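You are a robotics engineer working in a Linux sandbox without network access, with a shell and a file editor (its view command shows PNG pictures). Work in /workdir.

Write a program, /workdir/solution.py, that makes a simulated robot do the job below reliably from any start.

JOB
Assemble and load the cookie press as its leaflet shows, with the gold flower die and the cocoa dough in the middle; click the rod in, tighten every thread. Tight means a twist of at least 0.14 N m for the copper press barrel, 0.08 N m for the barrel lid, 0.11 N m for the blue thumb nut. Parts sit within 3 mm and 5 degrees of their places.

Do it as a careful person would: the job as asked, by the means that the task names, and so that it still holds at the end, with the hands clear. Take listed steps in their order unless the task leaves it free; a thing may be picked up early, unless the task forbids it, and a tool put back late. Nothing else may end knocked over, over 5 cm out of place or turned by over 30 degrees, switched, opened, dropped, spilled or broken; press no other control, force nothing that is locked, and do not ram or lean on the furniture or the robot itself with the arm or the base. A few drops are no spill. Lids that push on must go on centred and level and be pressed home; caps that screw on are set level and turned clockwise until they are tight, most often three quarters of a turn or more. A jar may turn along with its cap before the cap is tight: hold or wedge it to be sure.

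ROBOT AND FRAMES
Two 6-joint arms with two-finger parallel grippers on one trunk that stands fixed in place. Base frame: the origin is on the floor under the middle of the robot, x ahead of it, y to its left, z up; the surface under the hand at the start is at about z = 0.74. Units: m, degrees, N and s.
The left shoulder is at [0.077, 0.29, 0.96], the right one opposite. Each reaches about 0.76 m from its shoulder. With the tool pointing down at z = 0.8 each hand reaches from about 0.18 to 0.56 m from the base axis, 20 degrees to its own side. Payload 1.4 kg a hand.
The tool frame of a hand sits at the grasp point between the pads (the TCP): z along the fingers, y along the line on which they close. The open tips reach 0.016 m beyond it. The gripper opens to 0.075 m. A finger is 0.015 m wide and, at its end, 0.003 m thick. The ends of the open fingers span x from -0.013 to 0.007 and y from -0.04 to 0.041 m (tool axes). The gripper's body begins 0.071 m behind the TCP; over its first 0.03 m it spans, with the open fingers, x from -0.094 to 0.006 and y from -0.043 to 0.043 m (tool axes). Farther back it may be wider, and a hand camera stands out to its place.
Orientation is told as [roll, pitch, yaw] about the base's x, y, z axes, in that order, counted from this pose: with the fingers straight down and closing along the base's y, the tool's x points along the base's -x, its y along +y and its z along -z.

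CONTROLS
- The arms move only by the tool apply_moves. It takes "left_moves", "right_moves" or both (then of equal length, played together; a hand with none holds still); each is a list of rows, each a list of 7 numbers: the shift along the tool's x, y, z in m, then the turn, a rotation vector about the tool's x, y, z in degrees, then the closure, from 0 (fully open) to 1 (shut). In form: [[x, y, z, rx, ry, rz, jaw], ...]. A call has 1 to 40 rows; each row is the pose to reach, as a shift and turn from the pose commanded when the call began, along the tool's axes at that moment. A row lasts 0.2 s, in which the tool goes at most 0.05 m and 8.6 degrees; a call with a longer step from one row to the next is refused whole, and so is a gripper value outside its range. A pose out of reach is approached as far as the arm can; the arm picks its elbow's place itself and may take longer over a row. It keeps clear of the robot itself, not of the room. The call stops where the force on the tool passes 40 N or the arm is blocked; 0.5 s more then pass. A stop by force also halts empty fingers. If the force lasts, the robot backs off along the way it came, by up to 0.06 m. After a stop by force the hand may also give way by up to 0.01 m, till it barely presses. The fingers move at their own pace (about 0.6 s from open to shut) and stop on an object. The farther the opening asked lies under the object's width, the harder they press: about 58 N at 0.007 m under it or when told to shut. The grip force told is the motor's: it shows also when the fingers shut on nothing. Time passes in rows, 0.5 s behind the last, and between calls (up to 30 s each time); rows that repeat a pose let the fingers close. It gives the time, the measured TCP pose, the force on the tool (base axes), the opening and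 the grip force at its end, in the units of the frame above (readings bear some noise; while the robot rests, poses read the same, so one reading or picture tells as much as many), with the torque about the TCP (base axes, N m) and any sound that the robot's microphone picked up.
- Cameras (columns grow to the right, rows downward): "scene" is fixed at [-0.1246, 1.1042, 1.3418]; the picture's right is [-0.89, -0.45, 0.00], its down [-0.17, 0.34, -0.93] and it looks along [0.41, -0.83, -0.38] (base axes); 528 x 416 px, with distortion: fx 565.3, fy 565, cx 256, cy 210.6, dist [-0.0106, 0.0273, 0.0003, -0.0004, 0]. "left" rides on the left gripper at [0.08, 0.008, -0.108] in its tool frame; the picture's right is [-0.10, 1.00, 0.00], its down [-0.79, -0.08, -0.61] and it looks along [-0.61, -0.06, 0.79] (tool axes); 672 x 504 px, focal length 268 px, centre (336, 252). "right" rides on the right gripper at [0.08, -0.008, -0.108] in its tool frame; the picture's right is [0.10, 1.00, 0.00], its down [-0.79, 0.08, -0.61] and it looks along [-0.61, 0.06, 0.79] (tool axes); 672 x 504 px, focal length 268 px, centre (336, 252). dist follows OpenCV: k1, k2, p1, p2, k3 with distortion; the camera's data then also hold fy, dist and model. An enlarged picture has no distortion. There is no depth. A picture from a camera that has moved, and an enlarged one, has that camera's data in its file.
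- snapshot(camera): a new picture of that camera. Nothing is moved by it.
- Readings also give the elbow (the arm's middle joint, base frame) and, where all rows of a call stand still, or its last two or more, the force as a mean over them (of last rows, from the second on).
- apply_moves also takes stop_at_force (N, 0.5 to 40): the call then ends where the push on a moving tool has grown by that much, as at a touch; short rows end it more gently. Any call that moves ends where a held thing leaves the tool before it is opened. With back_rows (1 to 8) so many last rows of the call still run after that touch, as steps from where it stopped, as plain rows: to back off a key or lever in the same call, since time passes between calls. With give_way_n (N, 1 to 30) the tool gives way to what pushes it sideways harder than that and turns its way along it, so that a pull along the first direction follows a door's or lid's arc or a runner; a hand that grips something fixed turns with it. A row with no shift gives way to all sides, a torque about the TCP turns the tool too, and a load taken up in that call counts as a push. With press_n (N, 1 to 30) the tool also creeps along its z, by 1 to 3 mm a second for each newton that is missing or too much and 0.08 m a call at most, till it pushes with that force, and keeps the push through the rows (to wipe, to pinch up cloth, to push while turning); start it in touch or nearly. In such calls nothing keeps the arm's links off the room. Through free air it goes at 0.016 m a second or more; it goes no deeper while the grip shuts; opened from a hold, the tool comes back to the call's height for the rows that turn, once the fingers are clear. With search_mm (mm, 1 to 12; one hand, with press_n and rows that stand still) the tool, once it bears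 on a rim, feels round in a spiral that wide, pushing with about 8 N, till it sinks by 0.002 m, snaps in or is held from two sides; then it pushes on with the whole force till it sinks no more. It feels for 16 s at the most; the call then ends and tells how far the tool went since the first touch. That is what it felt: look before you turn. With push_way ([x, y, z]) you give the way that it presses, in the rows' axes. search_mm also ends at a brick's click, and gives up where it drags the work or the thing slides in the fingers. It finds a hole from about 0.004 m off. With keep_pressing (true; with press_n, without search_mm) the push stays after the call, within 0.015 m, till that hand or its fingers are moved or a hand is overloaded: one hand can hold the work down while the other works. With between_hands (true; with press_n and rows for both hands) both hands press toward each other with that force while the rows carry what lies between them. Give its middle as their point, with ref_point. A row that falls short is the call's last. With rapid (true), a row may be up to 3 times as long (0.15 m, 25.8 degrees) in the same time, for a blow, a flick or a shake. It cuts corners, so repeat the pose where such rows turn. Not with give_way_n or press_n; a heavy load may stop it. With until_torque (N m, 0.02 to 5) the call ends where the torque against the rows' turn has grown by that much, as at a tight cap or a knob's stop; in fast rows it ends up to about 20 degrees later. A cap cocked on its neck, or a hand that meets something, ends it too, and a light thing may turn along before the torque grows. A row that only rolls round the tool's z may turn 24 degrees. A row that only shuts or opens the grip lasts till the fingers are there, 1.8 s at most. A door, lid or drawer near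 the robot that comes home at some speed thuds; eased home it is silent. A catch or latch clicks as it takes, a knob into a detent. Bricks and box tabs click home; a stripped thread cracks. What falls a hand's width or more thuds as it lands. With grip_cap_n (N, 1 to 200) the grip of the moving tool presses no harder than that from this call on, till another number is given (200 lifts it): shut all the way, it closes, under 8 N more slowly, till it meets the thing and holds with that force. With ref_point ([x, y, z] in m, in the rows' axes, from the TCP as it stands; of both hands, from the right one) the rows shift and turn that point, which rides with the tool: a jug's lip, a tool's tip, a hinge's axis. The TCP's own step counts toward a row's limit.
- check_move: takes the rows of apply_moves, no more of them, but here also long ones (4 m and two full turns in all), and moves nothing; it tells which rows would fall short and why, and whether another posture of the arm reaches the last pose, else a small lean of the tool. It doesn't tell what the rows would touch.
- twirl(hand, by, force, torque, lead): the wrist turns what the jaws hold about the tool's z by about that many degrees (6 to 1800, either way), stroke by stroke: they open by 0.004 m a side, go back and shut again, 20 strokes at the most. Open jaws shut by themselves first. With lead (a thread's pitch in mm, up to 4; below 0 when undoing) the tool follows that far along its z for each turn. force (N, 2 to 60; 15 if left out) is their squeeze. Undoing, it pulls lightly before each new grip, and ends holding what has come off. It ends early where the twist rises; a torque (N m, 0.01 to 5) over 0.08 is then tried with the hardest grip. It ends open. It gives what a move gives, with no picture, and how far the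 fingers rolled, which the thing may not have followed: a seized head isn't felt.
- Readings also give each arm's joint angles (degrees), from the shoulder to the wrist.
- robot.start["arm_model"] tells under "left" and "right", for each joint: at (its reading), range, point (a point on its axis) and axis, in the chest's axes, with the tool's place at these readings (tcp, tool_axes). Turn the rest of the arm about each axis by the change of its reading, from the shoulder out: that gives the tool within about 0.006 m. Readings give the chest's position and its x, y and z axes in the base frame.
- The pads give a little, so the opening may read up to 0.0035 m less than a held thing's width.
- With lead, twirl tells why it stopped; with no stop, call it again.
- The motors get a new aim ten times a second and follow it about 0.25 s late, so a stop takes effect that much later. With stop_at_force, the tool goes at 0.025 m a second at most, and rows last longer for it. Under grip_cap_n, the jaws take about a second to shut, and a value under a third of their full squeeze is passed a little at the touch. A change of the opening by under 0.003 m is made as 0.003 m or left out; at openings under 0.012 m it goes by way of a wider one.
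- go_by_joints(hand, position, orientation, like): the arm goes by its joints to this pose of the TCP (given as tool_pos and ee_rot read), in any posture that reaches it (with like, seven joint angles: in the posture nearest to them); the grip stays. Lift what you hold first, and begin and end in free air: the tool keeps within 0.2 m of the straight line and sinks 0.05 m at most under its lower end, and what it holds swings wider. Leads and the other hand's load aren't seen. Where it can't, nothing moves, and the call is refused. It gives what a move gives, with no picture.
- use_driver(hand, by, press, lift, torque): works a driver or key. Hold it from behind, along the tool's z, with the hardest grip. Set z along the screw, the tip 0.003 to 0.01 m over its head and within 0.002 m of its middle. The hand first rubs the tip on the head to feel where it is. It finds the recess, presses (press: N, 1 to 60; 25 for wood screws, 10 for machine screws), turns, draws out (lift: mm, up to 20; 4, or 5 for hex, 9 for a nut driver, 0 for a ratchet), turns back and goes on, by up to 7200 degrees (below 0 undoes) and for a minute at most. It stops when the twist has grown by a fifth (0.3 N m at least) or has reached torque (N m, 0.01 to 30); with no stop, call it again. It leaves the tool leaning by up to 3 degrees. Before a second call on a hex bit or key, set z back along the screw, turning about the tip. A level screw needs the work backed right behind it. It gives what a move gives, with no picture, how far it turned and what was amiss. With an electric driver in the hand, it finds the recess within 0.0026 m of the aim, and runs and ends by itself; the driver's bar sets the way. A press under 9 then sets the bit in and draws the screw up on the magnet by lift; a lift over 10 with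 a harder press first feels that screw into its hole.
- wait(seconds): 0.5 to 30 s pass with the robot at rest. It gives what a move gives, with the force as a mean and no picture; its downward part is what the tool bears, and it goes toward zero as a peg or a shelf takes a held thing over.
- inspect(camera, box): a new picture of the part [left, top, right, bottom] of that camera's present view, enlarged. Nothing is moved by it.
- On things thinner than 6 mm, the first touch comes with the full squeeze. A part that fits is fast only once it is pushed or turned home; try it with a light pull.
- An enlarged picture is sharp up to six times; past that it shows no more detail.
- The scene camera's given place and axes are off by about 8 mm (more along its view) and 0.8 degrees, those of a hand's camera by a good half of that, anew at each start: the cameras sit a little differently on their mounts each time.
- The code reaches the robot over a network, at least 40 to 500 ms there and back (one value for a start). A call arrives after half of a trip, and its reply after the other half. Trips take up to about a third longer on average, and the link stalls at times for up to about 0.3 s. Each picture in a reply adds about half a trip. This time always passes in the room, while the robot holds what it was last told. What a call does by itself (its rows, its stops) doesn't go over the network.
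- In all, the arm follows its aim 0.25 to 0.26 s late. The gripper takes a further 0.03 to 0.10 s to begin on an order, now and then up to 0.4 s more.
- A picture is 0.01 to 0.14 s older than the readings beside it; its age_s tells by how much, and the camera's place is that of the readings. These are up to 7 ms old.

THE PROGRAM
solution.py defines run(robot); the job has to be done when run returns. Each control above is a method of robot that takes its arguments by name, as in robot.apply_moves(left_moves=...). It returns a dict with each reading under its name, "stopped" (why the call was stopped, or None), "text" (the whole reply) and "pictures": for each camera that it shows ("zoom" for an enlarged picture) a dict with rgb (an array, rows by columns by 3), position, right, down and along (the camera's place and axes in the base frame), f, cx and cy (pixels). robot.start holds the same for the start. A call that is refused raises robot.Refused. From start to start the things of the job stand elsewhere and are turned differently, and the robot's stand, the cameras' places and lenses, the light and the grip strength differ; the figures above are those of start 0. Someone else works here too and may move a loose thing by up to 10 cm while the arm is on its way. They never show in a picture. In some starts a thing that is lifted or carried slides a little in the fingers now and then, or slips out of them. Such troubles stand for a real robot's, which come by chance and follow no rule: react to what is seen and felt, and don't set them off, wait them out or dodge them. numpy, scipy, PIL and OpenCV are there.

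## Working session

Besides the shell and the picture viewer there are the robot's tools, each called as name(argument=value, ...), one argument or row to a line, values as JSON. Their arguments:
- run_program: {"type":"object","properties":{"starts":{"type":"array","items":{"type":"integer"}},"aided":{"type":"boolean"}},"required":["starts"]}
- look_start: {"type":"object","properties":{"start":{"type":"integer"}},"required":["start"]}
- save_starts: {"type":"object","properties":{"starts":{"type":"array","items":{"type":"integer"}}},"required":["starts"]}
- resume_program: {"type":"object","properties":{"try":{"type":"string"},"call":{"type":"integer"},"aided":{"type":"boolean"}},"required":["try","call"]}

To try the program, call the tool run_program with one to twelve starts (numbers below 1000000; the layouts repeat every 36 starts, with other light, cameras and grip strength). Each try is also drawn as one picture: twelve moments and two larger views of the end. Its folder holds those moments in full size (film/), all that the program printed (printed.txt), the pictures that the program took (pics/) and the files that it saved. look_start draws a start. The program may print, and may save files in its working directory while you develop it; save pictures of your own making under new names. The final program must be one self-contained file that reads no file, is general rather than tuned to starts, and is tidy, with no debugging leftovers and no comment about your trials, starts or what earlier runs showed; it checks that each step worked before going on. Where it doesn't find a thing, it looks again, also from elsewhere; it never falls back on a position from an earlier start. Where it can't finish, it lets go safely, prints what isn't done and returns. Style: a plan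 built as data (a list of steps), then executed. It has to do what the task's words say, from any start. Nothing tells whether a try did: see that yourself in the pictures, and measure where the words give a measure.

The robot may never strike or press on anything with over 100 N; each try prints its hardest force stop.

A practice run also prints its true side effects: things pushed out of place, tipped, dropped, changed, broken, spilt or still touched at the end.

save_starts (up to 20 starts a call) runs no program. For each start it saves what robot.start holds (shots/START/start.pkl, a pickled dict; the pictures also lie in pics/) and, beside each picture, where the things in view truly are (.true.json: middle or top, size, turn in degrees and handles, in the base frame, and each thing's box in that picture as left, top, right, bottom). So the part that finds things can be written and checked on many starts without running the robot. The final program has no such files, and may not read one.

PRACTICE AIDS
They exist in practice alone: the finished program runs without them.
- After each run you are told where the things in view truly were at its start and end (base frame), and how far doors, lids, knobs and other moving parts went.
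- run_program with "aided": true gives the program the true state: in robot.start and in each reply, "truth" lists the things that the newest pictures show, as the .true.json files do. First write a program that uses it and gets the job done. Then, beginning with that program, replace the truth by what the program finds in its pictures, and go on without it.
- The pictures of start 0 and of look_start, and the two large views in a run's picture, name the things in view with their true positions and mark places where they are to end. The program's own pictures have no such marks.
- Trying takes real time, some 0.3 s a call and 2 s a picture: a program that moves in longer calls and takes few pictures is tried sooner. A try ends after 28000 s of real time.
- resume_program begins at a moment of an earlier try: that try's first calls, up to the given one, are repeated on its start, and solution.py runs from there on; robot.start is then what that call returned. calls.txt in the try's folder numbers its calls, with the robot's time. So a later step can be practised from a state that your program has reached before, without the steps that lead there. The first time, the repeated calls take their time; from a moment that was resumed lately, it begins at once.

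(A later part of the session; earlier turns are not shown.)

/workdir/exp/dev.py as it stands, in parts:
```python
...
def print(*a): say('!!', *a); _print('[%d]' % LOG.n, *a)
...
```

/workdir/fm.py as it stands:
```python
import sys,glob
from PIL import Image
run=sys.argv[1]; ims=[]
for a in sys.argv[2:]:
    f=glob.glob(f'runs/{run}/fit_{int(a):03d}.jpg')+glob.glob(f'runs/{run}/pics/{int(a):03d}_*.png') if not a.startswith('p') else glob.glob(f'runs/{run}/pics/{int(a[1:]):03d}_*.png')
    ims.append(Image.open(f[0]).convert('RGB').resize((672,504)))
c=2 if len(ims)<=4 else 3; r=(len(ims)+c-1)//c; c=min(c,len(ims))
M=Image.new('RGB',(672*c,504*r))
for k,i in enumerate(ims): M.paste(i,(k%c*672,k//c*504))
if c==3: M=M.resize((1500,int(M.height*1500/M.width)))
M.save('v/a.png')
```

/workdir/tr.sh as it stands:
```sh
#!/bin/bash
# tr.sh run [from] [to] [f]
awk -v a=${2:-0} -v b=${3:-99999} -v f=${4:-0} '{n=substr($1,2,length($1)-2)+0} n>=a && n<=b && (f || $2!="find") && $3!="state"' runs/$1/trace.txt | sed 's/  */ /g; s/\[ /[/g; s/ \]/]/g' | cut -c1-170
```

run_program(
  starts=[68,69,70,71,72,73,74,75,76,77,78,79],
)

```text
start 68: the program ran to its end; ended at 1158 s after 808 calls; force stops 0; side effects: none; picture: runs/089_start68/film.png
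truly, at the start (base frame, m): cookie press foot middle [0.475, 0.19, 0.756], turned -22.0 degrees; flower die middle [0.396, 0.397, 0.763], turned -95.0 degrees; honey dough round middle [0.454, -0.029, 0.759], turned -96.0 degrees; cocoa dough round middle [0.397, 0.013, 0.759], turned -96.0 degrees; honey dough round middle [0.389, -0.057, 0.759], turned -96.0 degrees; press piston middle [0.295, 0.107, 0.753], turned -165.0 degrees; press handle middle [0.589, 0.132, 0.746], turned 25.0 degrees; copper press barrel middle [0.536, 0.303, 0.765], turned -6.0 degrees; piston rod middle [0.555, 0.032, 0.795], turned -73.0 degrees; barrel lid middle [0.366, 0.126, 0.751], turned -178.0 degrees; blue thumb nut middle [0.337, 0.257, 0.748], turned -166.0 degrees; star die middle [0.316, 0.403, 0.763], turned -95.0 degrees; dough plate middle [0.413, -0.024, 0.746], turned -96.0 degrees; die holder middle [0.396, 0.397, 0.75], turned -95.0 degrees; ribbon die middle [0.476, 0.39, 0.763], turned -95.0 degrees; rod holder middle [0.555, 0.032, 0.756], turned -73.0 degrees
truly, at the end (base frame, m): cookie press foot middle [0.367, 0.29, 0.756], turned -9.0 degrees; flower die middle [0.366, 0.29, 0.76], turned -107.0 degrees; honey dough round middle [0.366, 0.289, 0.833], turned -55.0 degrees; press piston middle [0.367, 0.289, 0.861], turned -139.0 degrees; press handle middle [0.367, 0.29, 0.937], turned -66.0 degrees; copper press barrel middle [0.367, 0.29, 0.82], turned -92.0 degrees; piston rod middle [0.367, 0.289, 0.906], turned -66.0 degrees; barrel lid middle [0.367, 0.29, 0.876], turned -149.0 degrees; blue thumb nut middle [0.367, 0.289, 0.952], turned -139.0 degrees; star die middle [0.316, 0.403, 0.763], turned -95.0 degrees; die holder middle [0.396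, 0.397, 0.75], turned -95.0 degrees; ribbon die middle [0.476, 0.39, 0.763], turned -95.0 degrees; sugar bee middle [0.545, 0.56, 0.764], turned 0.0 degrees; sugar flower middle [0.545, 0.605, 0.762], turned 0.0 degrees; sugar bee middle [0.545, 0.65, 0.764], turned 0.0 degrees; pick holder middle [0.545, 0.695, 0.752], turned -90.0 degrees
[808] done t 1158 real 1966

start 69: the program ran to its end; ended at 1254 s after 906 calls; force stops 0; side effects: none; picture: runs/089_start69/film.png
truly, at the start (base frame, m): cookie press foot middle [0.351, 0.092, 0.756], turned 58.0 degrees; flower die middle [0.446, 0.294, 0.763], turned -99.0 degrees; honey dough round middle [0.375, -0.093, 0.759], turned -104.0 degrees; cocoa dough round middle [0.324, -0.044, 0.759], turned -104.0 degrees; honey dough round middle [0.307, -0.113, 0.759], turned -104.0 degrees; press piston middle [0.403, 0.413, 0.753], turned 157.0 degrees; press handle middle [0.54, -0.118, 0.746], turned -63.0 degrees; copper press barrel middle [0.494, 0.134, 0.765], turned 76.0 degrees; piston rod middle [0.483, 0.014, 0.795], turned -88.0 degrees; barrel lid middle [0.267, 0.204, 0.751], turned -120.0 degrees; blue thumb nut middle [0.276, 0.333, 0.748], turned -126.0 degrees; dough plate middle [0.335, -0.083, 0.746], turned -104.0 degrees; star die middle [0.367, 0.307, 0.763], turned -99.0 degrees; rod holder middle [0.483, 0.014, 0.756], turned -88.0 degrees; die holder middle [0.446, 0.294, 0.75], turned -99.0 degrees; ribbon die middle [0.524, 0.281, 0.763], turned -99.0 degrees
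truly, at the end (base frame, m): cookie press foot middle [0.374, 0.22, 0.756], turned 27.0 degrees; flower die middle [0.375, 0.219, 0.76], turned -152.0 degrees; press piston middle [0.375, 0.22, 0.861], turned 96.0 degrees; press handle middle [0.375, 0.22, 0.937], turned 169.0 degrees; copper press barrel middle [0.374, 0.22, 0.82], turned -95.0 degrees; piston rod middle [0.375, 0.22, 0.906], turned -11.0 degrees; barrel lid middle [0.374, 0.22, 0.876], turned -152.0 degrees; blue thumb nut middle [0.375, 0.22, 0.952], turned 118.0 degrees; star die middle [0.367, 0.307, 0.763], turned -99.0 degrees; die holder middle [0.446, 0.294, 0.75], turned -99.0 degrees; sugar bee middle [0.495, 0.51, 0.764], turned 0.0 degrees; sugar flower middle [0.495, 0.555, 0.762], turned 0.0 degrees; ribbon die middle [0.524, 0.281, 0.763], turned -99.0 degrees; sugar bee middle [0.495, 0.6, 0.764], turned 0.0 degrees; sugar flower middle [0.495, 0.645, 0.762], turned 0.0 degrees; pick holder middle [0.495, 0.645, 0.752], turned -90.0 degrees
[450] insert lid: the lid is not where it was
[906] done t 1254 real 2123

start 70: the program ran to its end; ended at 1371 s after 1041 calls; force stops 0; side effects: none; picture: runs/089_start70/film.png
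truly, at the start (base frame, m): cookie press foot middle [0.527, 0.114, 0.756], turned -171.0 degrees; flower die middle [0.507, 0.366, 0.763], turned -95.0 degrees; honey dough round middle [0.517, -0.075, 0.759], turned -88.0 degrees; cocoa dough round middle [0.455, -0.041, 0.759], turned -88.0 degrees; honey dough round middle [0.457, -0.112, 0.759], turned -88.0 degrees; press piston middle [0.37, 0.227, 0.753], turned 0.0 degrees; press handle middle [0.559, -0.198, 0.746], turned -177.0 degrees; copper press barrel middle [0.677, 0.142, 0.765], turned 27.0 degrees; piston rod middle [0.667, -0.017, 0.795], turned -61.0 degrees; barrel lid middle [0.652, 0.258, 0.751], turned 142.0 degrees; blue thumb nut middle [0.504, 0.281, 0.748], turned -85.0 degrees; dough plate middle [0.476, -0.076, 0.746], turned -88.0 degrees; star die middle [0.428, 0.373, 0.763], turned -95.0 degrees; die holder middle [0.507, 0.366, 0.75], turned -95.0 degrees; rod holder middle [0.667, -0.017, 0.756], turned -61.0 degrees; ribbon die middle [0.587, 0.358, 0.763], turned -95.0 degrees
truly, at the end (base frame, m): cookie press foot middle [0.408, 0.238, 0.756], turned 97.0 degrees; flower die middle [0.409, 0.238, 0.76], turned -71.0 degrees; press piston middle [0.409, 0.238, 0.861], turned 1.0 degrees; press handle middle [0.409, 0.238, 0.937], turned 138.0 degrees; copper press barrel middle [0.408, 0.238, 0.82], turned 65.0 degrees; piston rod middle [0.409, 0.238, 0.906], turned -41.0 degrees; barrel lid middle [0.408, 0.238, 0.876], turned 126.0 degrees; blue thumb nut middle [0.409, 0.238, 0.952], turned -86.0 degrees; star die middle [0.428, 0.373, 0.763], turned -95.0 degrees; die holder middle [0.507, 0.366, 0.75], turned -95.0 degrees; ribbon die middle [0.587, 0.358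, 0.763], turned -95.0 degrees; dough plate middle [0.476, -0.076, 0.746], turned -88.0 degrees; sugar bee middle [0.645, 0.51, 0.764], turned 0.0 degrees
[236] insert honey: the left arm was stopped: stopped in row 5 (left hand): the held thing left the tool; the commanded pose is now the measured one
[250] insert honey: the honey is not where it was
[1041] done t 1371 real 2353

start 71: the program ran to its end; ended at 1296 s after 880 calls; force stops 0; side effects: none; picture: runs/089_start71/film.png
truly, at the start (base frame, m): cookie press foot middle [0.543, 0.049, 0.756], turned -77.0 degrees; flower die middle [0.356, 0.296, 0.763], turned -113.0 degrees; honey dough round middle [0.347, -0.078, 0.759], turned -82.0 degrees; cocoa dough round middle [0.281, -0.051, 0.759], turned -82.0 degrees; honey dough round middle [0.291, -0.122, 0.759], turned -82.0 degrees; press piston middle [0.556, 0.286, 0.753], turned -101.0 degrees; press handle middle [0.428, -0.093, 0.746], turned 90.0 degrees; copper press barrel middle [0.552, 0.199, 0.765], turned -172.0 degrees; piston rod middle [0.407, 0.08, 0.795], turned -88.0 degrees; barrel lid middle [0.291, 0.171, 0.751], turned 85.0 degrees; blue thumb nut middle [0.296, 0.102, 0.748], turned -89.0 degrees; dough plate middle [0.306, -0.084, 0.746], turned -82.0 degrees; star die middle [0.282, 0.327, 0.763], turned -113.0 degrees; die holder middle [0.356, 0.296, 0.75], turned -113.0 degrees; sugar bee middle [0.495, 0.51, 0.764], turned 0.0 degrees; rod holder middle [0.407, 0.08, 0.756], turned -88.0 degrees
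truly, at the end (base frame, m): cookie press foot middle [0.325, 0.216, 0.756], turned -2.0 degrees; flower die middle [0.326, 0.215, 0.76], turned -133.0 degrees; cocoa dough round middle [0.324, 0.217, 0.804], turned -56.0 degrees; press piston middle [0.325, 0.215, 0.861], turned 85.0 degrees; press handle middle [0.326, 0.215, 0.937], turned 157.0 degrees; copper press barrel middle [0.325, 0.216, 0.82], turned 68.0 degrees; piston rod middle [0.325, 0.215, 0.906], turned -113.0 degrees; barrel lid middle [0.325, 0.216, 0.876], turned 99.0 degrees; blue thumb nut middle [0.325, 0.215, 0.952], turned -100.0 degrees; star die middle [0.282, 0.327, 0.763], turned -113.0 degrees; die holder middle [0.356, 0.296, 0.75], turned -113.0 degrees; ribbon die middle [0.43, 0.265, 0.763], turned -113.0 degrees; sugar bee middle [0.495, 0.51, 0.764], turned 0.0 degrees; sugar flower middle [0.495, 0.555, 0.762], turned 0.0 degrees; sugar bee middle [0.495, 0.6, 0.764], turned 0.0 degrees; dough plate middle [0.306, -0.084, 0.746], turned -82.0 degrees
[327] insert honey: the left arm was stopped: stopped in row 10 (left hand): the held thing left the tool; the commanded pose is now the measured one
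[880] done t 1296 real 2296

start 72: the program ran to its end; ended at 1104 s after 854 calls; force stops 0; side effects: none; picture: runs/089_start72/film.png
truly, at the start (base frame, m): cookie press foot middle [0.433, 0.132, 0.756], turned 97.0 degrees; flower die middle [0.393, 0.33, 0.763], turned -88.0 degrees; honey dough round middle [0.402, -0.089, 0.759], turned -92.0 degrees; cocoa dough round middle [0.342, -0.051, 0.759], turned -92.0 degrees; honey dough round middle [0.34, -0.122, 0.759], turned -92.0 degrees; press piston middle [0.25, 0.153, 0.753], turned 9.0 degrees; press handle middle [0.322, 0.085, 0.746], turned 58.0 degrees; copper press barrel middle [0.524, 0.199, 0.765], turned -90.0 degrees; piston rod middle [0.506, -0.034, 0.795], turned -83.0 degrees; barrel lid middle [0.543, 0.08, 0.751], turned -148.0 degrees; blue thumb nut middle [0.255, 0.093, 0.748], turned -69.0 degrees; dough plate middle [0.362, -0.088, 0.746], turned -92.0 degrees; star die middle [0.313, 0.327, 0.763], turned -88.0 degrees; die holder middle [0.393, 0.33, 0.75], turned -88.0 degrees; ribbon die middle [0.473, 0.334, 0.763], turned -88.0 degrees; rod holder middle [0.506, -0.034, 0.756], turned -83.0 degrees
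truly, at the end (base frame, m): cookie press foot middle [0.368, 0.246, 0.756], turned 48.0 degrees; flower die middle [0.368, 0.245, 0.76], turned -135.0 degrees; press piston middle [0.368, 0.246, 0.861], turned 18.0 degrees; press handle middle [0.368, 0.247, 0.937], turned 170.0 degrees; copper press barrel middle [0.368, 0.246, 0.82], turned 77.0 degrees; piston rod middle [0.368, 0.246, 0.906], turned -100.0 degrees; barrel lid middle [0.368, 0.246, 0.876], turned -137.0 degrees; blue thumb nut middle [0.368, 0.246, 0.952], turned -63.0 degrees; star die middle [0.313, 0.327, 0.763], turned -88.0 degrees; die holder middle [0.393, 0.33, 0.75], turned -88.0 degrees; ribbon die middle [0.473, 0.334, 0.763], turned -88.0 degrees; sugar flower middle [0.495, 0.555, 0.762], turned 0.0 degrees; sugar flower middle [0.495, 0.645, 0.762], turned 0.0 degrees; pick holder middle [0.495, 0.645, 0.752], turned -90.0 degrees; dough plate middle [0.362, -0.088, 0.746], turned -92.0 degrees; honey-topped comb cake middle [0.58, 0.586, 0.756], turned -90.0 degrees
[854] done t 1104 real 2018

start 73: the program ran to its end; ended at 1334 s after 1031 calls; force stops 0; side effects: none; picture: runs/089_start73/film.png
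truly, at the start (base frame, m): cookie press foot middle [0.667, 0.067, 0.756], turned 80.0 degrees; flower die middle [0.442, 0.259, 0.763], turned -92.0 degrees; honey dough round middle [0.484, -0.145, 0.759], turned -99.0 degrees; cocoa dough round middle [0.428, -0.1, 0.759], turned -99.0 degrees; honey dough round middle [0.417, -0.17, 0.759], turned -99.0 degrees; press piston middle [0.497, 0.131, 0.753], turned -121.0 degrees; press handle middle [0.467, 0.026, 0.746], turned -175.0 degrees; copper press barrel middle [0.646, 0.234, 0.765], turned -56.0 degrees; piston rod middle [0.595, -0.054, 0.795], turned -67.0 degrees; barrel lid middle [0.465, 0.346, 0.751], turned -107.0 degrees; blue thumb nut middle [0.43, 0.098, 0.748], turned -132.0 degrees; star die middle [0.362, 0.262, 0.763], turned -92.0 degrees; dough plate middle [0.443, -0.138, 0.746], turned -99.0 degrees; die holder middle [0.442, 0.259, 0.75], turned -92.0 degrees; sugar bee middle [0.595, 0.46, 0.764], turned 0.0 degrees; sugar flower middle [0.595, 0.505, 0.762], turned 0.0 degrees
truly, at the end (base frame, m): cookie press foot middle [0.368, 0.17, 0.756], turned 65.0 degrees; flower die middle [0.368, 0.171, 0.76], turned -119.0 degrees; honey dough round middle [0.369, 0.171, 0.775], turned -54.0 degrees; press piston middle [0.369, 0.169, 0.861], turned -172.0 degrees; press handle middle [0.369, 0.17, 0.937], turned 132.0 degrees; copper press barrel middle [0.368, 0.17, 0.82], turned -102.0 degrees; piston rod middle [0.369, 0.169, 0.906], turned -47.0 degrees; barrel lid middle [0.368, 0.17, 0.876], turned -124.0 degrees; blue thumb nut middle [0.369, 0.169, 0.952], turned -177.0 degrees; star die middle [0.362, 0.262, 0.763], turned -92.0 degrees; die holder middle [0.442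, 0.259, 0.75], turned -92.0 degrees; ribbon die middle [0.522, 0.256, 0.763], turned -92.0 degrees; sugar bee middle [0.595, 0.46, 0.764], turned 0.0 degrees; dough plate middle [0.443, -0.138, 0.746], turned -99.0 degrees; pick holder middle [0.595, 0.595, 0.752], turned -90.0 degrees
[332] insert honey: the honey is not where it was
[1031] done t 1334 real 2314

start 74: the program ran to its end; ended at 1221 s after 936 calls; force stops 0; side effects: none; picture: runs/089_start74/film.png
truly, at the start (base frame, m): cookie press foot middle [0.445, 0.074, 0.756], turned -89.0 degrees; flower die middle [0.484, 0.311, 0.763], turned -93.0 degrees; honey dough round middle [0.467, -0.103, 0.759], turned -87.0 degrees; cocoa dough round middle [0.403, -0.071, 0.759], turned -87.0 degrees; honey dough round middle [0.407, -0.142, 0.759], turned -87.0 degrees; press piston middle [0.693, 0.267, 0.753], turned 150.0 degrees; press handle middle [0.695, -0.088, 0.746], turned 159.0 degrees; copper press barrel middle [0.492, 0.422, 0.765], turned 141.0 degrees; piston rod middle [0.618, 0.035, 0.795], turned -93.0 degrees; barrel lid middle [0.579, 0.228, 0.751], turned -5.0 degrees; blue thumb nut middle [0.347, 0.026, 0.748], turned -75.0 degrees; dough plate middle [0.426, -0.105, 0.746], turned -87.0 degrees; star die middle [0.404, 0.315, 0.763], turned -93.0 degrees; die holder middle [0.484, 0.311, 0.75], turned -93.0 degrees; sugar bee middle [0.595, 0.51, 0.764], turned 0.0 degrees; ribbon die middle [0.564, 0.306, 0.763], turned -93.0 degrees
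truly, at the end (base frame, m): cookie press foot middle [0.366, 0.223, 0.756], turned -74.0 degrees; flower die middle [0.366, 0.222, 0.76], turned -123.0 degrees; honey dough round middle [0.365, 0.223, 0.833], turned -65.0 degrees; press piston middle [0.367, 0.223, 0.861], turned 114.0 degrees; press handle middle [0.367, 0.223, 0.937], turned 160.0 degrees; copper press barrel middle [0.366, 0.223, 0.82], turned 74.0 degrees; piston rod middle [0.367, 0.223, 0.906], turned -109.0 degrees; barrel lid middle [0.366, 0.223, 0.876], turned 28.0 degrees; blue thumb nut middle [0.367, 0.223, 0.952], turned -62.0 degrees; star die middle [0.404, 0.315, 0.763], turned -93.0 degrees; die holder middle [0.484, 0.311, 0.75], turned -93.0 degrees; ribbon die middle [0.564, 0.306, 0.763], turned -93.0 degrees; dough plate middle [0.426, -0.105, 0.746], turned -87.0 degrees
[936] done t 1221 real 2269

start 75: the program ran to its end; ended at 716 s after 446 calls; force stops 0; side effects: none; picture: runs/089_start75/film.png
truly, at the start (base frame, m): cookie press foot middle [0.469, 0.137, 0.756], turned 152.0 degrees; flower die middle [0.485, 0.322, 0.763], turned -90.0 degrees; honey dough round middle [0.497, -0.088, 0.759], turned -91.0 degrees; cocoa dough round middle [0.436, -0.051, 0.759], turned -91.0 degrees; honey dough round middle [0.435, -0.122, 0.759], turned -91.0 degrees; press piston middle [0.423, 0.422, 0.753], turned -57.0 degrees; press handle middle [0.675, 0.021, 0.746], turned 65.0 degrees; copper press barrel middle [0.598, 0.19, 0.765], turned -47.0 degrees; piston rod middle [0.588, -0.041, 0.795], turned -88.0 degrees; barrel lid middle [0.37, 0.24, 0.751], turned 87.0 degrees; blue thumb nut middle [0.482, 0.036, 0.748],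 turned 32.0 degrees; star die middle [0.405, 0.322, 0.763], turned -90.0 degrees; die holder middle [0.485, 0.322, 0.75], turned -90.0 degrees; dough plate middle [0.456, -0.087, 0.746], turned -91.0 degrees; sugar bee middle [0.595, 0.51, 0.764], turned 0.0 degrees; ribbon die middle [0.565, 0.322, 0.763], turned -90.0 degrees
truly, at the end (base frame, m): cookie press foot middle [0.361, 0.144, 0.756], turned 140.0 degrees; press piston middle [0.356, 0.404, 0.753], turned -60.0 degrees; press handle middle [0.675, 0.021, 0.746], turned 65.0 degrees; copper press barrel middle [0.361, 0.144, 0.82], turned 69.0 degrees; piston rod middle [0.588, -0.041, 0.795], turned -88.0 degrees; barrel lid middle [0.37, 0.24, 0.751], turned 87.0 degrees; blue thumb nut middle [0.482, 0.036, 0.748], turned 32.0 degrees; star die middle [0.405, 0.322, 0.763], turned -90.0 degrees; die holder middle [0.485, 0.322, 0.75], turned -90.0 degrees; ribbon die middle [0.565, 0.322, 0.763], turned -90.0 degrees; sugar bee middle [0.595, 0.51, 0.764], turned 0.0 degrees; dough plate middle [0.456, -0.087, 0.746], turned -91.0 degrees
[344] insert piston: the piston is not where it was
[369] insert piston: the foot is not under the hand
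[385] insert piston: the foot is not under the hand
[401] insert piston: the foot is not under the hand
[417] insert piston: the foot is not under the hand
[433] insert piston: the foot is not under the hand
[446] Not done from insert piston

start 76: the program ran to its end; ended at 1215 s after 899 calls; force stops 0; side effects: none; picture: runs/089_start76/film.png
truly, at the start (base frame, m): cookie press foot middle [0.404, 0.074, 0.756], turned -175.0 degrees; flower die middle [0.396, 0.369, 0.763], turned -91.0 degrees; honey dough round middle [0.366, -0.102, 0.759], turned -101.0 degrees; cocoa dough round middle [0.312, -0.056, 0.759], turned -101.0 degrees; honey dough round middle [0.299, -0.126, 0.759], turned -101.0 degrees; press piston middle [0.515, 0.087, 0.753], turned -83.0 degrees; press handle middle [0.604, -0.112, 0.746], turned -19.0 degrees; copper press barrel middle [0.53, 0.21, 0.765], turned 46.0 degrees; piston rod middle [0.561, -0.018, 0.795], turned -83.0 degrees; barrel lid middle [0.312, 0.196, 0.751], turned -14.0 degrees; blue thumb nut middle [0.42, 0.178, 0.748], turned 113.0 degrees; dough plate middle [0.326, -0.095, 0.746], turned -101.0 degrees; star die middle [0.316, 0.37, 0.763], turned -91.0 degrees; die holder middle [0.396, 0.369, 0.75], turned -91.0 degrees; rod holder middle [0.561, -0.018, 0.756], turned -83.0 degrees; ribbon die middle [0.476, 0.368, 0.763], turned -91.0 degrees
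truly, at the end (base frame, m): cookie press foot middle [0.38, 0.28, 0.756], turned 171.0 degrees; flower die middle [0.38, 0.281, 0.76], turned -110.0 degrees; press piston middle [0.38, 0.279, 0.861], turned -80.0 degrees; press handle middle [0.38, 0.28, 0.937], turned 103.0 degrees; copper press barrel middle [0.38, 0.28, 0.82], turned 79.0 degrees; piston rod middle [0.38, 0.279, 0.906], turned -77.0 degrees; barrel lid middle [0.38, 0.28, 0.876], turned -2.0 degrees; blue thumb nut middle [0.38, 0.28, 0.952], turned 100.0 degrees; star die middle [0.316, 0.37, 0.763], turned -91.0 degrees; die holder middle [0.396, 0.369, 0.75], turned -91.0 degrees; ribbon die middle [0.476, 0.368, 0.763], turned -91.0 degrees; sugar bee middle [0.495, 0.51, 0.764], turned 0.0 degrees; sugar flower middle [0.495, 0.555, 0.762], turned 0.0 degrees; sugar bee middle [0.495, 0.6, 0.764], turned 0.0 degrees; sugar flower middle [0.495, 0.645, 0.762], turned 0.0 degrees; pick holder middle [0.495, 0.645, 0.752], turned -90.0 degrees
[259] insert cocoa: the left arm was stopped: stopped in row 1 (left hand): the held thing left the tool; the commanded pose is now the measured one
[325] insert honey: the left arm was stopped: stopped in row 8 (left hand): the held thing left the tool; the commanded pose is now the measured one
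[899] done t 1215 real 2139

start 77: the program ran to its end; ended at 1222 s after 888 calls; force stops 0; side effects: none; picture: runs/089_start77/film.png
truly, at the start (base frame, m): cookie press foot middle [0.572, -0.137, 0.756], turned 54.0 degrees; flower die middle [0.422, 0.176, 0.763], turned -100.0 degrees; honey dough round middle [0.376, -0.182, 0.759], turned -90.0 degrees; cocoa dough round middle [0.314, -0.146, 0.759], turned -90.0 degrees; honey dough round middle [0.314, -0.218, 0.759], turned -90.0 degrees; press piston middle [0.393, 0.036, 0.753], turned -57.0 degrees; press handle middle [0.589, -0.022, 0.746], turned -66.0 degrees; copper press barrel middle [0.44, 0.325, 0.765], turned 8.0 degrees; piston rod middle [0.456, -0.044, 0.795], turned -87.0 degrees; barrel lid middle [0.229, 0.016, 0.751], turned -57.0 degrees; blue thumb nut middle [0.213, -0.199, 0.748], turned 65.0 degrees; dough plate middle [0.335, -0.182, 0.746], turned -90.0 degrees; sugar bee middle [0.495, 0.41, 0.764], turned 0.0 degrees; sugar flower middle [0.495, 0.455, 0.762], turned 0.0 degrees; star die middle [0.343, 0.19, 0.763], turned -100.0 degrees; sugar bee middle [0.495, 0.5, 0.764], turned 0.0 degrees
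truly, at the end (base frame, m): cookie press foot middle [0.314, 0.347, 0.756], turned 146.0 degrees; flower die middle [0.314, 0.346, 0.76], turned -75.0 degrees; press piston middle [0.314, 0.347, 0.861], turned -72.0 degrees; press handle middle [0.314, 0.347, 0.937], turned -44.0 degrees; copper press barrel middle [0.314, 0.347, 0.82], turned -69.0 degrees; piston rod middle [0.314, 0.347, 0.906], turned -44.0 degrees; barrel lid middle [0.314, 0.347, 0.876], turned -88.0 degrees; blue thumb nut middle [0.314, 0.347, 0.952], turned 133.0 degrees; sugar bee middle [0.495, 0.41, 0.764], turned 0.0 degrees; sugar flower middle [0.495, 0.455, 0.762], turned 0.0 degrees; sugar bee middle [0.495, 0.5, 0.764], turned 0.0 degrees; star die middle [0.343, 0.19, 0.763], turned -100.0 degrees; sugar flower middle [0.495, 0.545, 0.762], turned 0.0 degrees; dough plate middle [0.335, -0.182, 0.746], turned -90.0 degrees; pick holder middle [0.495, 0.545, 0.752], turned -90.0 degrees; sugar bee middle [0.495, 0.59, 0.764], turned 0.0 degrees
[82] stand foot: the foot is not where it was
[888] done t 1222 real 2065

start 78: the program ran to its end; ended at 1175 s after 814 calls; force stops 0; side effects: none; picture: runs/089_start78/film.png
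truly, at the start (base frame, m): cookie press foot middle [0.444, 0.049, 0.756], turned 152.0 degrees; flower die middle [0.452, 0.28, 0.763], turned -88.0 degrees; honey dough round middle [0.447, -0.124, 0.759], turned -101.0 degrees; cocoa dough round middle [0.393, -0.078, 0.759], turned -101.0 degrees; honey dough round middle [0.38, -0.148, 0.759], turned -101.0 degrees; press piston middle [0.466, 0.383, 0.753], turned -42.0 degrees; press handle middle [0.635, -0.172, 0.746], turned -93.0 degrees; copper press barrel middle [0.609, 0.048, 0.765], turned -64.0 degrees; piston rod middle [0.573, -0.053, 0.795], turned -88.0 degrees; barrel lid middle [0.552, 0.177, 0.751], turned -43.0 degrees; blue thumb nut middle [0.407, 0.2, 0.748], turned -99.0 degrees; dough plate middle [0.406, -0.117, 0.746], turned -101.0 degrees; star die middle [0.372, 0.277, 0.763], turned -88.0 degrees; rod holder middle [0.573, -0.053, 0.756], turned -88.0 degrees; die holder middle [0.452, 0.28, 0.75], turned -88.0 degrees; sugar bee middle [0.545, 0.46, 0.764], turned 0.0 degrees
truly, at the end (base frame, m): cookie press foot middle [0.348, 0.352, 0.756], turned -120.0 degrees; flower die middle [0.348, 0.352, 0.76], turned -90.0 degrees; honey dough round middle [0.349, 0.353, 0.833], turned -41.0 degrees; press piston middle [0.348, 0.351, 0.861], turned -31.0 degrees; press handle middle [0.348, 0.351, 0.937], turned -63.0 degrees; copper press barrel middle [0.348, 0.352, 0.82], turned -61.0 degrees; piston rod middle [0.348, 0.351, 0.906], turned -62.0 degrees; barrel lid middle [0.348, 0.352, 0.876], turned -16.0 degrees; blue thumb nut middle [0.348, 0.351, 0.952], turned -84.0 degrees; star die middle [0.372, 0.277, 0.763], turned -88.0 degrees; die holder middle [0.452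, 0.28, 0.75], turned -88.0 degrees; sugar bee middle [0.545, 0.46, 0.764], turned 0.0 degrees; sugar flower middle [0.545, 0.505, 0.762], turned 0.0 degrees; ribbon die middle [0.532, 0.283, 0.763], turned -88.0 degrees; sugar flower middle [0.545, 0.595, 0.762], turned 0.0 degrees; pick holder middle [0.545, 0.595, 0.752], turned -90.0 degrees
[814] done t 1175 real 1996

start 79: the program ran to its end; ended at 1310 s after 982 calls; force stops 0; side effects: none; picture: runs/089_start79/film.png
truly, at the start (base frame, m): cookie press foot middle [0.458, 0.019, 0.756], turned -114.0 degrees; flower die middle [0.435, 0.272, 0.763], turned -90.0 degrees; honey dough round middle [0.397, -0.141, 0.759], turned -89.0 degrees; cocoa dough round middle [0.335, -0.107, 0.759], turned -89.0 degrees; honey dough round middle [0.336, -0.178, 0.759], turned -89.0 degrees; press piston middle [0.548, 0.385, 0.753], turned 41.0 degrees; press handle middle [0.559, -0.202, 0.746], turned -33.0 degrees; copper press barrel middle [0.446, 0.186, 0.765], turned 21.0 degrees; piston rod middle [0.57, -0.072, 0.795], turned -72.0 degrees; barrel lid middle [0.331, 0.014, 0.751], turned 71.0 degrees; blue thumb nut middle [0.338, 0.097, 0.748], turned -56.0 degrees; dough plate middle [0.356, -0.142, 0.746], turned -89.0 degrees; star die middle [0.355, 0.272, 0.763], turned -90.0 degrees; die holder middle [0.435, 0.272, 0.75], turned -90.0 degrees; ribbon die middle [0.515, 0.272, 0.763], turned -90.0 degrees; rod holder middle [0.57, -0.072, 0.756], turned -72.0 degrees
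truly, at the end (base frame, m): cookie press foot middle [0.34, 0.189, 0.756], turned -126.0 degrees; flower die middle [0.34, 0.19, 0.76], turned -145.0 degrees; press piston middle [0.341, 0.189, 0.861], turned 2.0 degrees; press handle middle [0.341, 0.189, 0.937], turned 130.0 degrees; copper press barrel middle [0.34, 0.189, 0.82], turned 69.0 degrees; piston rod middle [0.341, 0.189, 0.906], turned -47.0 degrees; barrel lid middle [0.34, 0.189, 0.876], turned 100.0 degrees; blue thumb nut middle [0.341, 0.189, 0.952], turned -65.0 degrees; star die middle [0.355, 0.272, 0.763], turned -90.0 degrees; die holder middle [0.435, 0.272, 0.75], turned -90.0 degrees; sugar bee middle [0.545, 0.46, 0.764], turned 0.0 degrees; ribbon die middle [0.515, 0.272, 0.763], turned -90.0 degrees; sugar flower middle [0.545, 0.505, 0.762], turned 0.0 degrees; sugar bee middle [0.545, 0.55, 0.764], turned 0.0 degrees; dough plate middle [0.356, -0.142, 0.746], turned -89.0 degrees; sugar flower middle [0.545, 0.595, 0.762], turned 0.0 degrees
[244] insert honey: the left arm was stopped: stopped in row 7 (left hand): the held thing left the tool; the commanded pose is now the measured one
[257] insert honey: the honey is not where it was
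[982] done t 1310 real 2239
```

```bash
cd /workdir; python3 - <<'EOF'
import glob,re
import numpy as np
ok=[];
for f in sorted(glob.glob('runs/08[139]*/trace.txt')):
    s=open(f).read()
    for m in re.finditer(r'\[(\d+)\]\s+take (honey|cocoa) (\w+) cost \S+ lean (\d+) w (\S+) f (\S+) grip err \[(.*?)\].*\n(.*\n.*\n.*\n)',s):
        bad='held thing' in m.group(8)
        if bad: print(f[5:16],m.group(1),m.group(2),'lean',m.group(4),'w',m.group(5),'f',m.group(6),m.group(7))
        else: ok.append(float(m.group(6)))
print(len(ok),np.percentile(ok,[0,5,10,25,50,75,100]))
EOF
grep -h -B1 "held thing left" runs/089_start7[09]/trace.txt | cut -c1-120 | head -8;  ./tr.sh 089_start75 355 372 1 | cut -c1-150
```

```text
083_start57 284 honey lean 0 w 38.4 f 2.9 -1.11 -0.22  0.37
089_start71 326 honey lean 10 w 38.4 f 2.2 -0.61  0.22 -1.51
089_start76 324 honey lean 10 w 38.5 f 3.1 -0.32  0.25 -0.21
089_start79 243 honey lean 20 w 38.5 f 3.9 0.43 0.29 0.05
99 [0.3  0.9  1.   1.55 2.5  3.15 4.4 ]
[222]   find honey sup 0.73 seen 156 shift [-0.02 -0.22  0.08] turn [-0.13  0.13 -0.  ]
[236]   STOPPED stopped in row 5 (left hand): the held thing left the tool; the commanded pose is now the measured one
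[236] !! insert honey: the left arm was stopped: stopped in row 5 (left hand): the held thing left the tool; the command
--
[243]   take honey left cost 5.4 lean 20 w 38.5 f 3.9 grip err [0.43 0.29 0.05] [0.33 0.05 0.21]
[244]   STOPPED stopped in row 7 (left hand): the held thing left the tool; the commanded pose is now the measured one
[244] !! insert honey: the left arm was stopped: stopped in row 7 (left hand): the held thing left the tool; the command
[355] find piston sup 0.85 seen 450 shift [1.27 1.49 0.3] turn [0.03 0. -0.]
[358] find piston sup 0.91 seen 369 shift [-0.2 -0.09 0.11] turn [0.01 0.03 0.]
[363] find piston sup 0.88 seen 326 shift [0.25 -0.08 0.47] turn [0.25 -0.14 -0.]
[363] take piston left cost 1.8 lean 0 w 16.7 f 24.8 grip err [0.81 0.19 -1.01] [0.01 0.02 0.03]
[365] find piston sup 0.82 seen 326 shift [-0.01 0.03 0.05] turn [0. -0.04 -0.]
[366] find foot sup 0.79 seen 896 shift [-2.28 -2.14 0.74] turn [0.04 0.27 -0.]
[369] find piston sup 0.83 seen 321 shift [-0.03 -0.05 -0.03] turn [-0.21 0.28 0.01]
[369] find press sup 0.09 seen 408 shift [2.04 -1.33 -0.] turn [-0. 0.01 0.]
[369] !! insert piston: the foot is not under the hand
```

```bash
cd /workdir && python3 fm.py 089_start75 365 366 369; ls -la v/a.png; ./tr.sh 089_start75 355 375 1 | cut -c1-220
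```

```text
-rw-r--r-- 1 agent agent 917514 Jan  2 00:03 v/a.png
[355] find piston sup 0.85 seen 450 shift [1.27 1.49 0.3] turn [0.03 0. -0.]
[358] find piston sup 0.91 seen 369 shift [-0.2 -0.09 0.11] turn [0.01 0.03 0.]
[363] find piston sup 0.88 seen 326 shift [0.25 -0.08 0.47] turn [0.25 -0.14 -0.]
[363] take piston left cost 1.8 lean 0 w 16.7 f 24.8 grip err [0.81 0.19 -1.01] [0.01 0.02 0.03]
[365] find piston sup 0.82 seen 326 shift [-0.01 0.03 0.05] turn [0. -0.04 -0.]
[366] find foot sup 0.79 seen 896 shift [-2.28 -2.14 0.74] turn [0.04 0.27 -0.]
[369] find piston sup 0.83 seen 321 shift [-0.03 -0.05 -0.03] turn [-0.21 0.28 0.01]
[369] find press sup 0.09 seen 408 shift [2.04 -1.33 -0.] turn [-0. 0.01 0.]
[369] !! insert piston: the foot is not under the hand
```

```bash
cd /workdir && cat src/hands.py
```

```text
ON_TABLE = np.array([0.004, 0.004, 0.002, 0.004, 0.004, 0.004])
NEARBY = np.array([0.0015, 0.0015, 0.0015, 0.004, 0.004, 0.004])
UNDER_HAND = np.array([0.0015, 0.0015, 0.0006, 0.001, 0.001, 0.001])
PERCHED = np.array([0.002, 0.002, 0.003, 0.03, 0.03, 0.004])
LEANING = np.array([0.0015, 0.0015, 0.001, 0.015, 0.015, 0.3])
IN_HAND = np.array([0.002, 0.0006, 0.002, 0.012, 0.03, 0.01])
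SLIPPED = np.array([0.008, 0.002, 0.008, 0.03, 0.15, 0.03])
PAD = np.array([0, 0, 0.012])


def upright(T, position):
    return pose(position, rot(swing(T[:3, 2], UP)) @ T[:3, :3])


def tilt(T):
    return math.degrees(math.acos(min(T[2, 2], 1)))


class Hands:
    """Looking closely, taking, carrying, setting down and turning."""

    def __init__(self, world):
        self.world = world

    def close_up(self, arm, thing, margin):
        corners = thing.corners(self.world.pose_of(thing))
        return arm.picture(corners + margin * unit(corners - corners.mean(0)))

    def spot(self, arm, thing, spread=ON_TABLE, least=0.4):
        """Measure where a thing stands. A lying barrel is also tried end for end."""
        guesses, fits = [thing.T], []
        if thing.name == "handle" or tilt(thing.T) > 45:
            spread = np.r_[spread[:5], 12 * spread[5]]
        if tilt(thing.T) > 45:
            guesses.append(turned(thing.T, math.pi * UP, thing.middle()))
        for wider in (1, 2.5):
            picture = self.close_up(arm, thing, 2.5 * wider * spread[0])
            fits += [self.world.find(picture, thing, spread * [wider, wider, 1, 1, 1, 1], guess=guess) for guess in guesses]
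            fit = best_of(fits)
            if fit and fit.support > 0.6:
                break
        if fit is None or fit.support < least:
            raise Lost(thing, "where it was")
        if thing.name == "foot":
            # From afar a picture tells the distance less well than the table's height does.
            sight = fit.T[:3, 3] - picture.T[:3, 3]
            fit.T[:3, 3] += (TABLE - fit.T[2, 3]) * sight / sight[2] / (1 + 0.12 / (sight @ sight))
        self.world.move(thing, fit.T)

    def holds(self, arm):
        return arm.spans(PARTS[arm.held.name].width, 0.006)

    def feel(self, arm, margin=0.008):
        """Measure how the held part lies in the fingers; gives the picture. Only that tells whether a brittle one is still there."""
        thing, brittle = arm.held, PARTS[arm.held.name].force is None
        if not self.holds(arm):
            raise Lost(thing, "in the fingers")
        picture = self.close_up(arm, thing, margin)
        fit = self.world.find(picture, thing, IN_HAND, arm.tool[:3, :3])
        if fit is None or fit.support < 0.5:
            fit = best_of([fit, self.world.find(picture, thing, SLIPPED, arm.tool[:3, :3], count=8)])
        near = fit and np.linalg.norm(thing.middle(fit.T) - thing.middle()) < 0.016
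        if fit and fit.support > (0.25 if near else 1 if brittle else 0.6):
            thing.grip = inv(arm.tool) @ fit.T
        elif brittle:
            raise Lost(thing, "in the fingers")
        if thing.name == "rod":
            self.feel_rod(arm, picture)
        return picture

    def feel_rod(self, arm, picture):
        """Note if the held rod has slid along its length. Its shaft looks the same then, but is smooth only up to three sharp steps."""
        rod, drops = arm.held, np.arange(-0.008, 0.042, 0.0005)
        T = inv(picture.T) @ self.world.pose_of(rod)
        front = unit(inv(T)[:3, 3] * [1, 1, 0])

        def sharpness(radius, height):
            points = [radius * front + side * np.cross(UP, front) + np.outer(height + end - drops, UP)
                      for end in (-0.0006, 0.0006) for side in (-0.0012, 0, 0.0012)]
            colours = picture.sample(picture.smooth(), picture.project(apply(T, np.array(points)))) + 15
            step = np.linalg.norm(np.log(colours[:3].mean(0) / colours[3:].mean(0)), axis=-1)
            return step / (step + 0.5)

        steps = np.array([2 * sharpness(0.005, 0.0719), sharpness(0.004, 0.082), sharpness(0.0023, 0.094)])
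        shaft = np.max([sharpness(0.005, height) for height in np.arange(0.045, 0.07, 0.001)], 0)
        score = (steps + 2 * ndimage.maximum_filter1d(steps, 5)).sum(0) / 3 - 2 * shaft
        if score.max() > 1.2 and abs(drops[score.argmax()]) > 0.002:
            rod.grip = rod.grip @ pose(-drops[score.argmax()] * UP)
            fit = self.world.find(picture, rod, IN_HAND * 0.5, arm.tool[:3, :3], count=1)
            rod.grip = inv(arm.tool) @ fit.T if fit else rod.grip

    def find_press(self, picture, T, spread):
        """Fit the press with its foot near T. Through a held barrel, the holes of the die show better than anything else."""
        world, press = self.world, self.world.press()
        fits = [world.find(picture, press, spread, guess=T, count=2)]
        if picture.arm.held.name == "barrel":
            press.body = [(HOLES, pose(PARTS["die"].rest * UP))]
            fits += [world.find(picture, press, [*spread[:5], 0.2], guess=T @ turn, count=1) for turn in TURNS[:4]]
        return best_of(fit for fit in fits if fit and fit.seen > 0.03)

    def sight(self, arm):
        """Measure the held part and the press under it in one picture. Gives how far the press is from where it was thought.

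        Under the nut there shows little but the handle, whose play makes it no guide."""
        foot = self.world.pressed[0]
        fit = self.find_press(self.feel(arm, 0.018), foot.T, UNDER_HAND)
        if fit and fit.support < 0.25 and fit.seen > 0.1:
            raise Lost(foot, "under the hand")
        if fit is None or fit.support < 0.55 or arm.held.name == "nut":
            return np.zeros(3)
        level = (arm.held.T - foot.T)[2, 3] * UP
        shift = apply(fit.T, level) - apply(foot.T, level)
        self.world.move(foot, shifted(foot.T, shift))
        return shift

    def approach(self, arm, goal, rise, opening=None):
        """Go to a pose that much above the goal, with the other hand out of the way."""
        if not self.world.other(arm).anchored:
            self.world.park(self.world.other(arm))
        if opening:
            arm.open_on_the_way(opening)
        self.world.travel(arm, shifted(goal, rise * UP))

    def rise(self, arm, height):
        """Go straight up, or as steeply as the arm's reach allows."""
        inward = unit((arm.base - arm.tool[:3, 3]) * [1, 1, 0])
        goals = np.array([shifted(arm.tool, height * (up * UP + back * inward))
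                          for up, back in ((1, 0), (0.8, 0), (1, 0.15), (1, 0.3), (1, -0.3), (1, 0.6), (1, 1), (0.5, 0))])
        arm.slide(goals[np.argmax(np.minimum(arm.chain.solve(goals)[1], 0.015))], speed=0.012)

    def shut(self, arm, thing, force):
        """Close the fingers on a part; gives its pose in the hand."""
        part = PARTS[thing.name]
        if force:
            arm.set_jaw(0, force)
        else:
            arm.pinch(part.width)
        if not (arm.spans(part.width, 0.004) or arm.rest().spans(part.width, 0.004)):
            arm.set_jaw(opening_for(thing))
            raise Lost(thing, "between the fingers")
        grip = inv(arm.tool) @ thing.T
        return shifted(grip, [0, -apply(grip, apply(inv(grip), PAD) * UP)[1], 0])

    def take(self, thing, move):
        """Take a part and lift it clear."""
        arm, part = move.arm, PARTS[thing.name]
        self.approach(arm, move.start @ move.grasp, part.rise, opening_for(thing))
        planned = inv(thing.T) @ move.start
        for spread in (ON_TABLE, NEARBY):
            before = thing.T
            try:
                self.spot(arm, thing, np.maximum(spread, PERCHED) if self.world.on_press(thing.middle()) else spread)
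            except Lost:
                if spread is ON_TABLE:
                    raise
            if gap(before, thing.T)[1] > 25:
                raise Trouble(f"the {thing.name} lies the other way round")
            arm.slide(thing.T @ planned @ move.grasp, within=0.0009, point=PAD)
        thing.T = thing.T @ planned
        thing.grip, arm.held = self.shut(arm, thing, part.force), thing
        self.rise(arm, part.rise)
        height = self.world.pose_of(thing)[2, 3]
        self.feel(arm)
        sunk = height - self.world.pose_of(thing)[2, 3]
        if sunk > 0.008:
            self.rise(arm, sunk)

    def bring(self, arm, T, within=None):
        """Take the held part straight to a pose."""
        arm.slide(T @ inv(arm.held.grip), within, arm.held.grip[:3, 3])

    def lower(self, arm, start, end, step):
        """Take the held part down in steps, until it bears on something. Joints that hardly have to move are left alone."""
        thing, forces = arm.held, [arm.force[2]]
        offset = arm.q - arm.line(start @ inv(thing.grip))[-1]
        for share in np.linspace(0, 1, int((start[2, 3] - end[2, 3]) / step + 0.5) + 1)[1:]:
            goal = between(start, end, share)
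            q = arm.line(goal @ inv(thing.grip))[-1] + offset
            arm.follow([np.where(np.abs(q - arm.q) > SLACK, q, arm.q)], 0.003, learn=False)
            arm.expect_free()
            height = self.world.pose_of(thing)[2, 3]
            lag, felt = height - goal[2, 3], arm.force[2] - np.median(forces)
            if lag > 0.007 or height < start[2, 3] - 0.002 and (lag > 0.004 or lag + felt / 1000 > 0.0045):
                break
            forces.append(arm.force[2])
        arm.relax()

    def let_go(self, arm, opening):
        thing = arm.held
        self.world.pose_of(thing)
        arm.set_jaw(opening)
        arm.held = thing.grip = None

    def set_down(self, arm, T):
        """Put the held part on the table."""
        thing, part = arm.held, PARTS[arm.held.name]
        self.approach(arm, T @ inv(thing.grip), part.rise)
        if part.force:
            self.feel(arm)
        self.bring(arm, shifted(T, 0.006 * UP), 0.002)
        self.lower(arm, shifted(T, 0.006 * UP), shifted(T, -0.009 * UP), 0.003)
        self.let_go(arm, part.opening)
        thing.T = pose([*thing.T[:2, 3], T[2, 3]], T[:3, :3])
        self.rise(arm, part.rise)
        self.spot(arm, thing)

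    def turn_to(self, arm, thing, yaw):
        """Swing the open hand round a part on the press to a yaw, and shut it there. Gives the part's pose in the hand."""
        grasp, point = THREADS[thing.name].grasp, thing.T[:3, 3]
        outward = azimuth(point - arm.base)
        now = outward + wrap(rpy(arm.tool[:3, :3])[2] - outward, 360)
        if abs(now - yaw) > 5:
            path = spun(pose(point), np.linspace(now, yaw, int(abs(now - yaw) / 3) + 2)[1:]) @ grasp
            arm.follow(arm.chain.solve(path)[0], 0.06, steady=True, rapid=True)
            arm.expect_free()
        self.spot(arm, thing, NEARBY, 0.3)
        thing.T = spun(pose(thing.T[:3, 3]), [yaw])[0]
        arm.slide(thing.T @ grasp, within=0.0012, point=PAD)
        return self.shut(arm, thing, THREADS[thing.name].force)

    def twist(self, arm, thing, grip, angles, push, limit):
        """Turn a part clockwise to each of the angles, pushing the harder the more it resists.

        Gives the twist if that passed the limit or the press began to shift, else None."""
        start, pitch = thing.T, THREADS[thing.name].pitch

        def path(a, b):
            angles = np.linspace(a, b, int(abs(b - a) / 3) + 2)[1:]
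            parts = [shifted(T, -pitch * angle / 360 * UP) for T, angle in zip(spun(start, -angles), angles)]
            return arm.chain.solve(np.array(parts) @ inv(grip))[0]

        gone, twist, ended = 0.0, 0.0, False
        if push:
            arm.follow(path(0, 0), 0.02, steady=True, push=push)
        for angle in angles:
            push = min(push * (1.15 if twist > 0.6 * limit else 1), 26)
            arm.follow(path(gone, angle), 0.03 if push else 0.05, steady=True, push=push, rapid=not push)
            arm.expect_free()
            gone, twist, now = angle, arm.torque[2], arm.tool @ grip
            if twist > limit:
                twist = (twist + arm.rest().torque[2]) / 2
            ended = twist > limit or np.linalg.norm((now - start)[:2, 3]) > 0.005 or tilt(now) > 3
            if ended:
                break
        gone -= wrap(math.degrees(angle_about(UP, start[:3, 0], now[:3, 0])) + gone, 360)
        if push or ended:
            arm.follow(path(gone, gone), 0.02, steady=True, push=push / 2)
        thing.T, thing.screwed = shifted(start, -pitch * gone / 360 * UP), thing.screwed + gone
        return twist if ended else None
```

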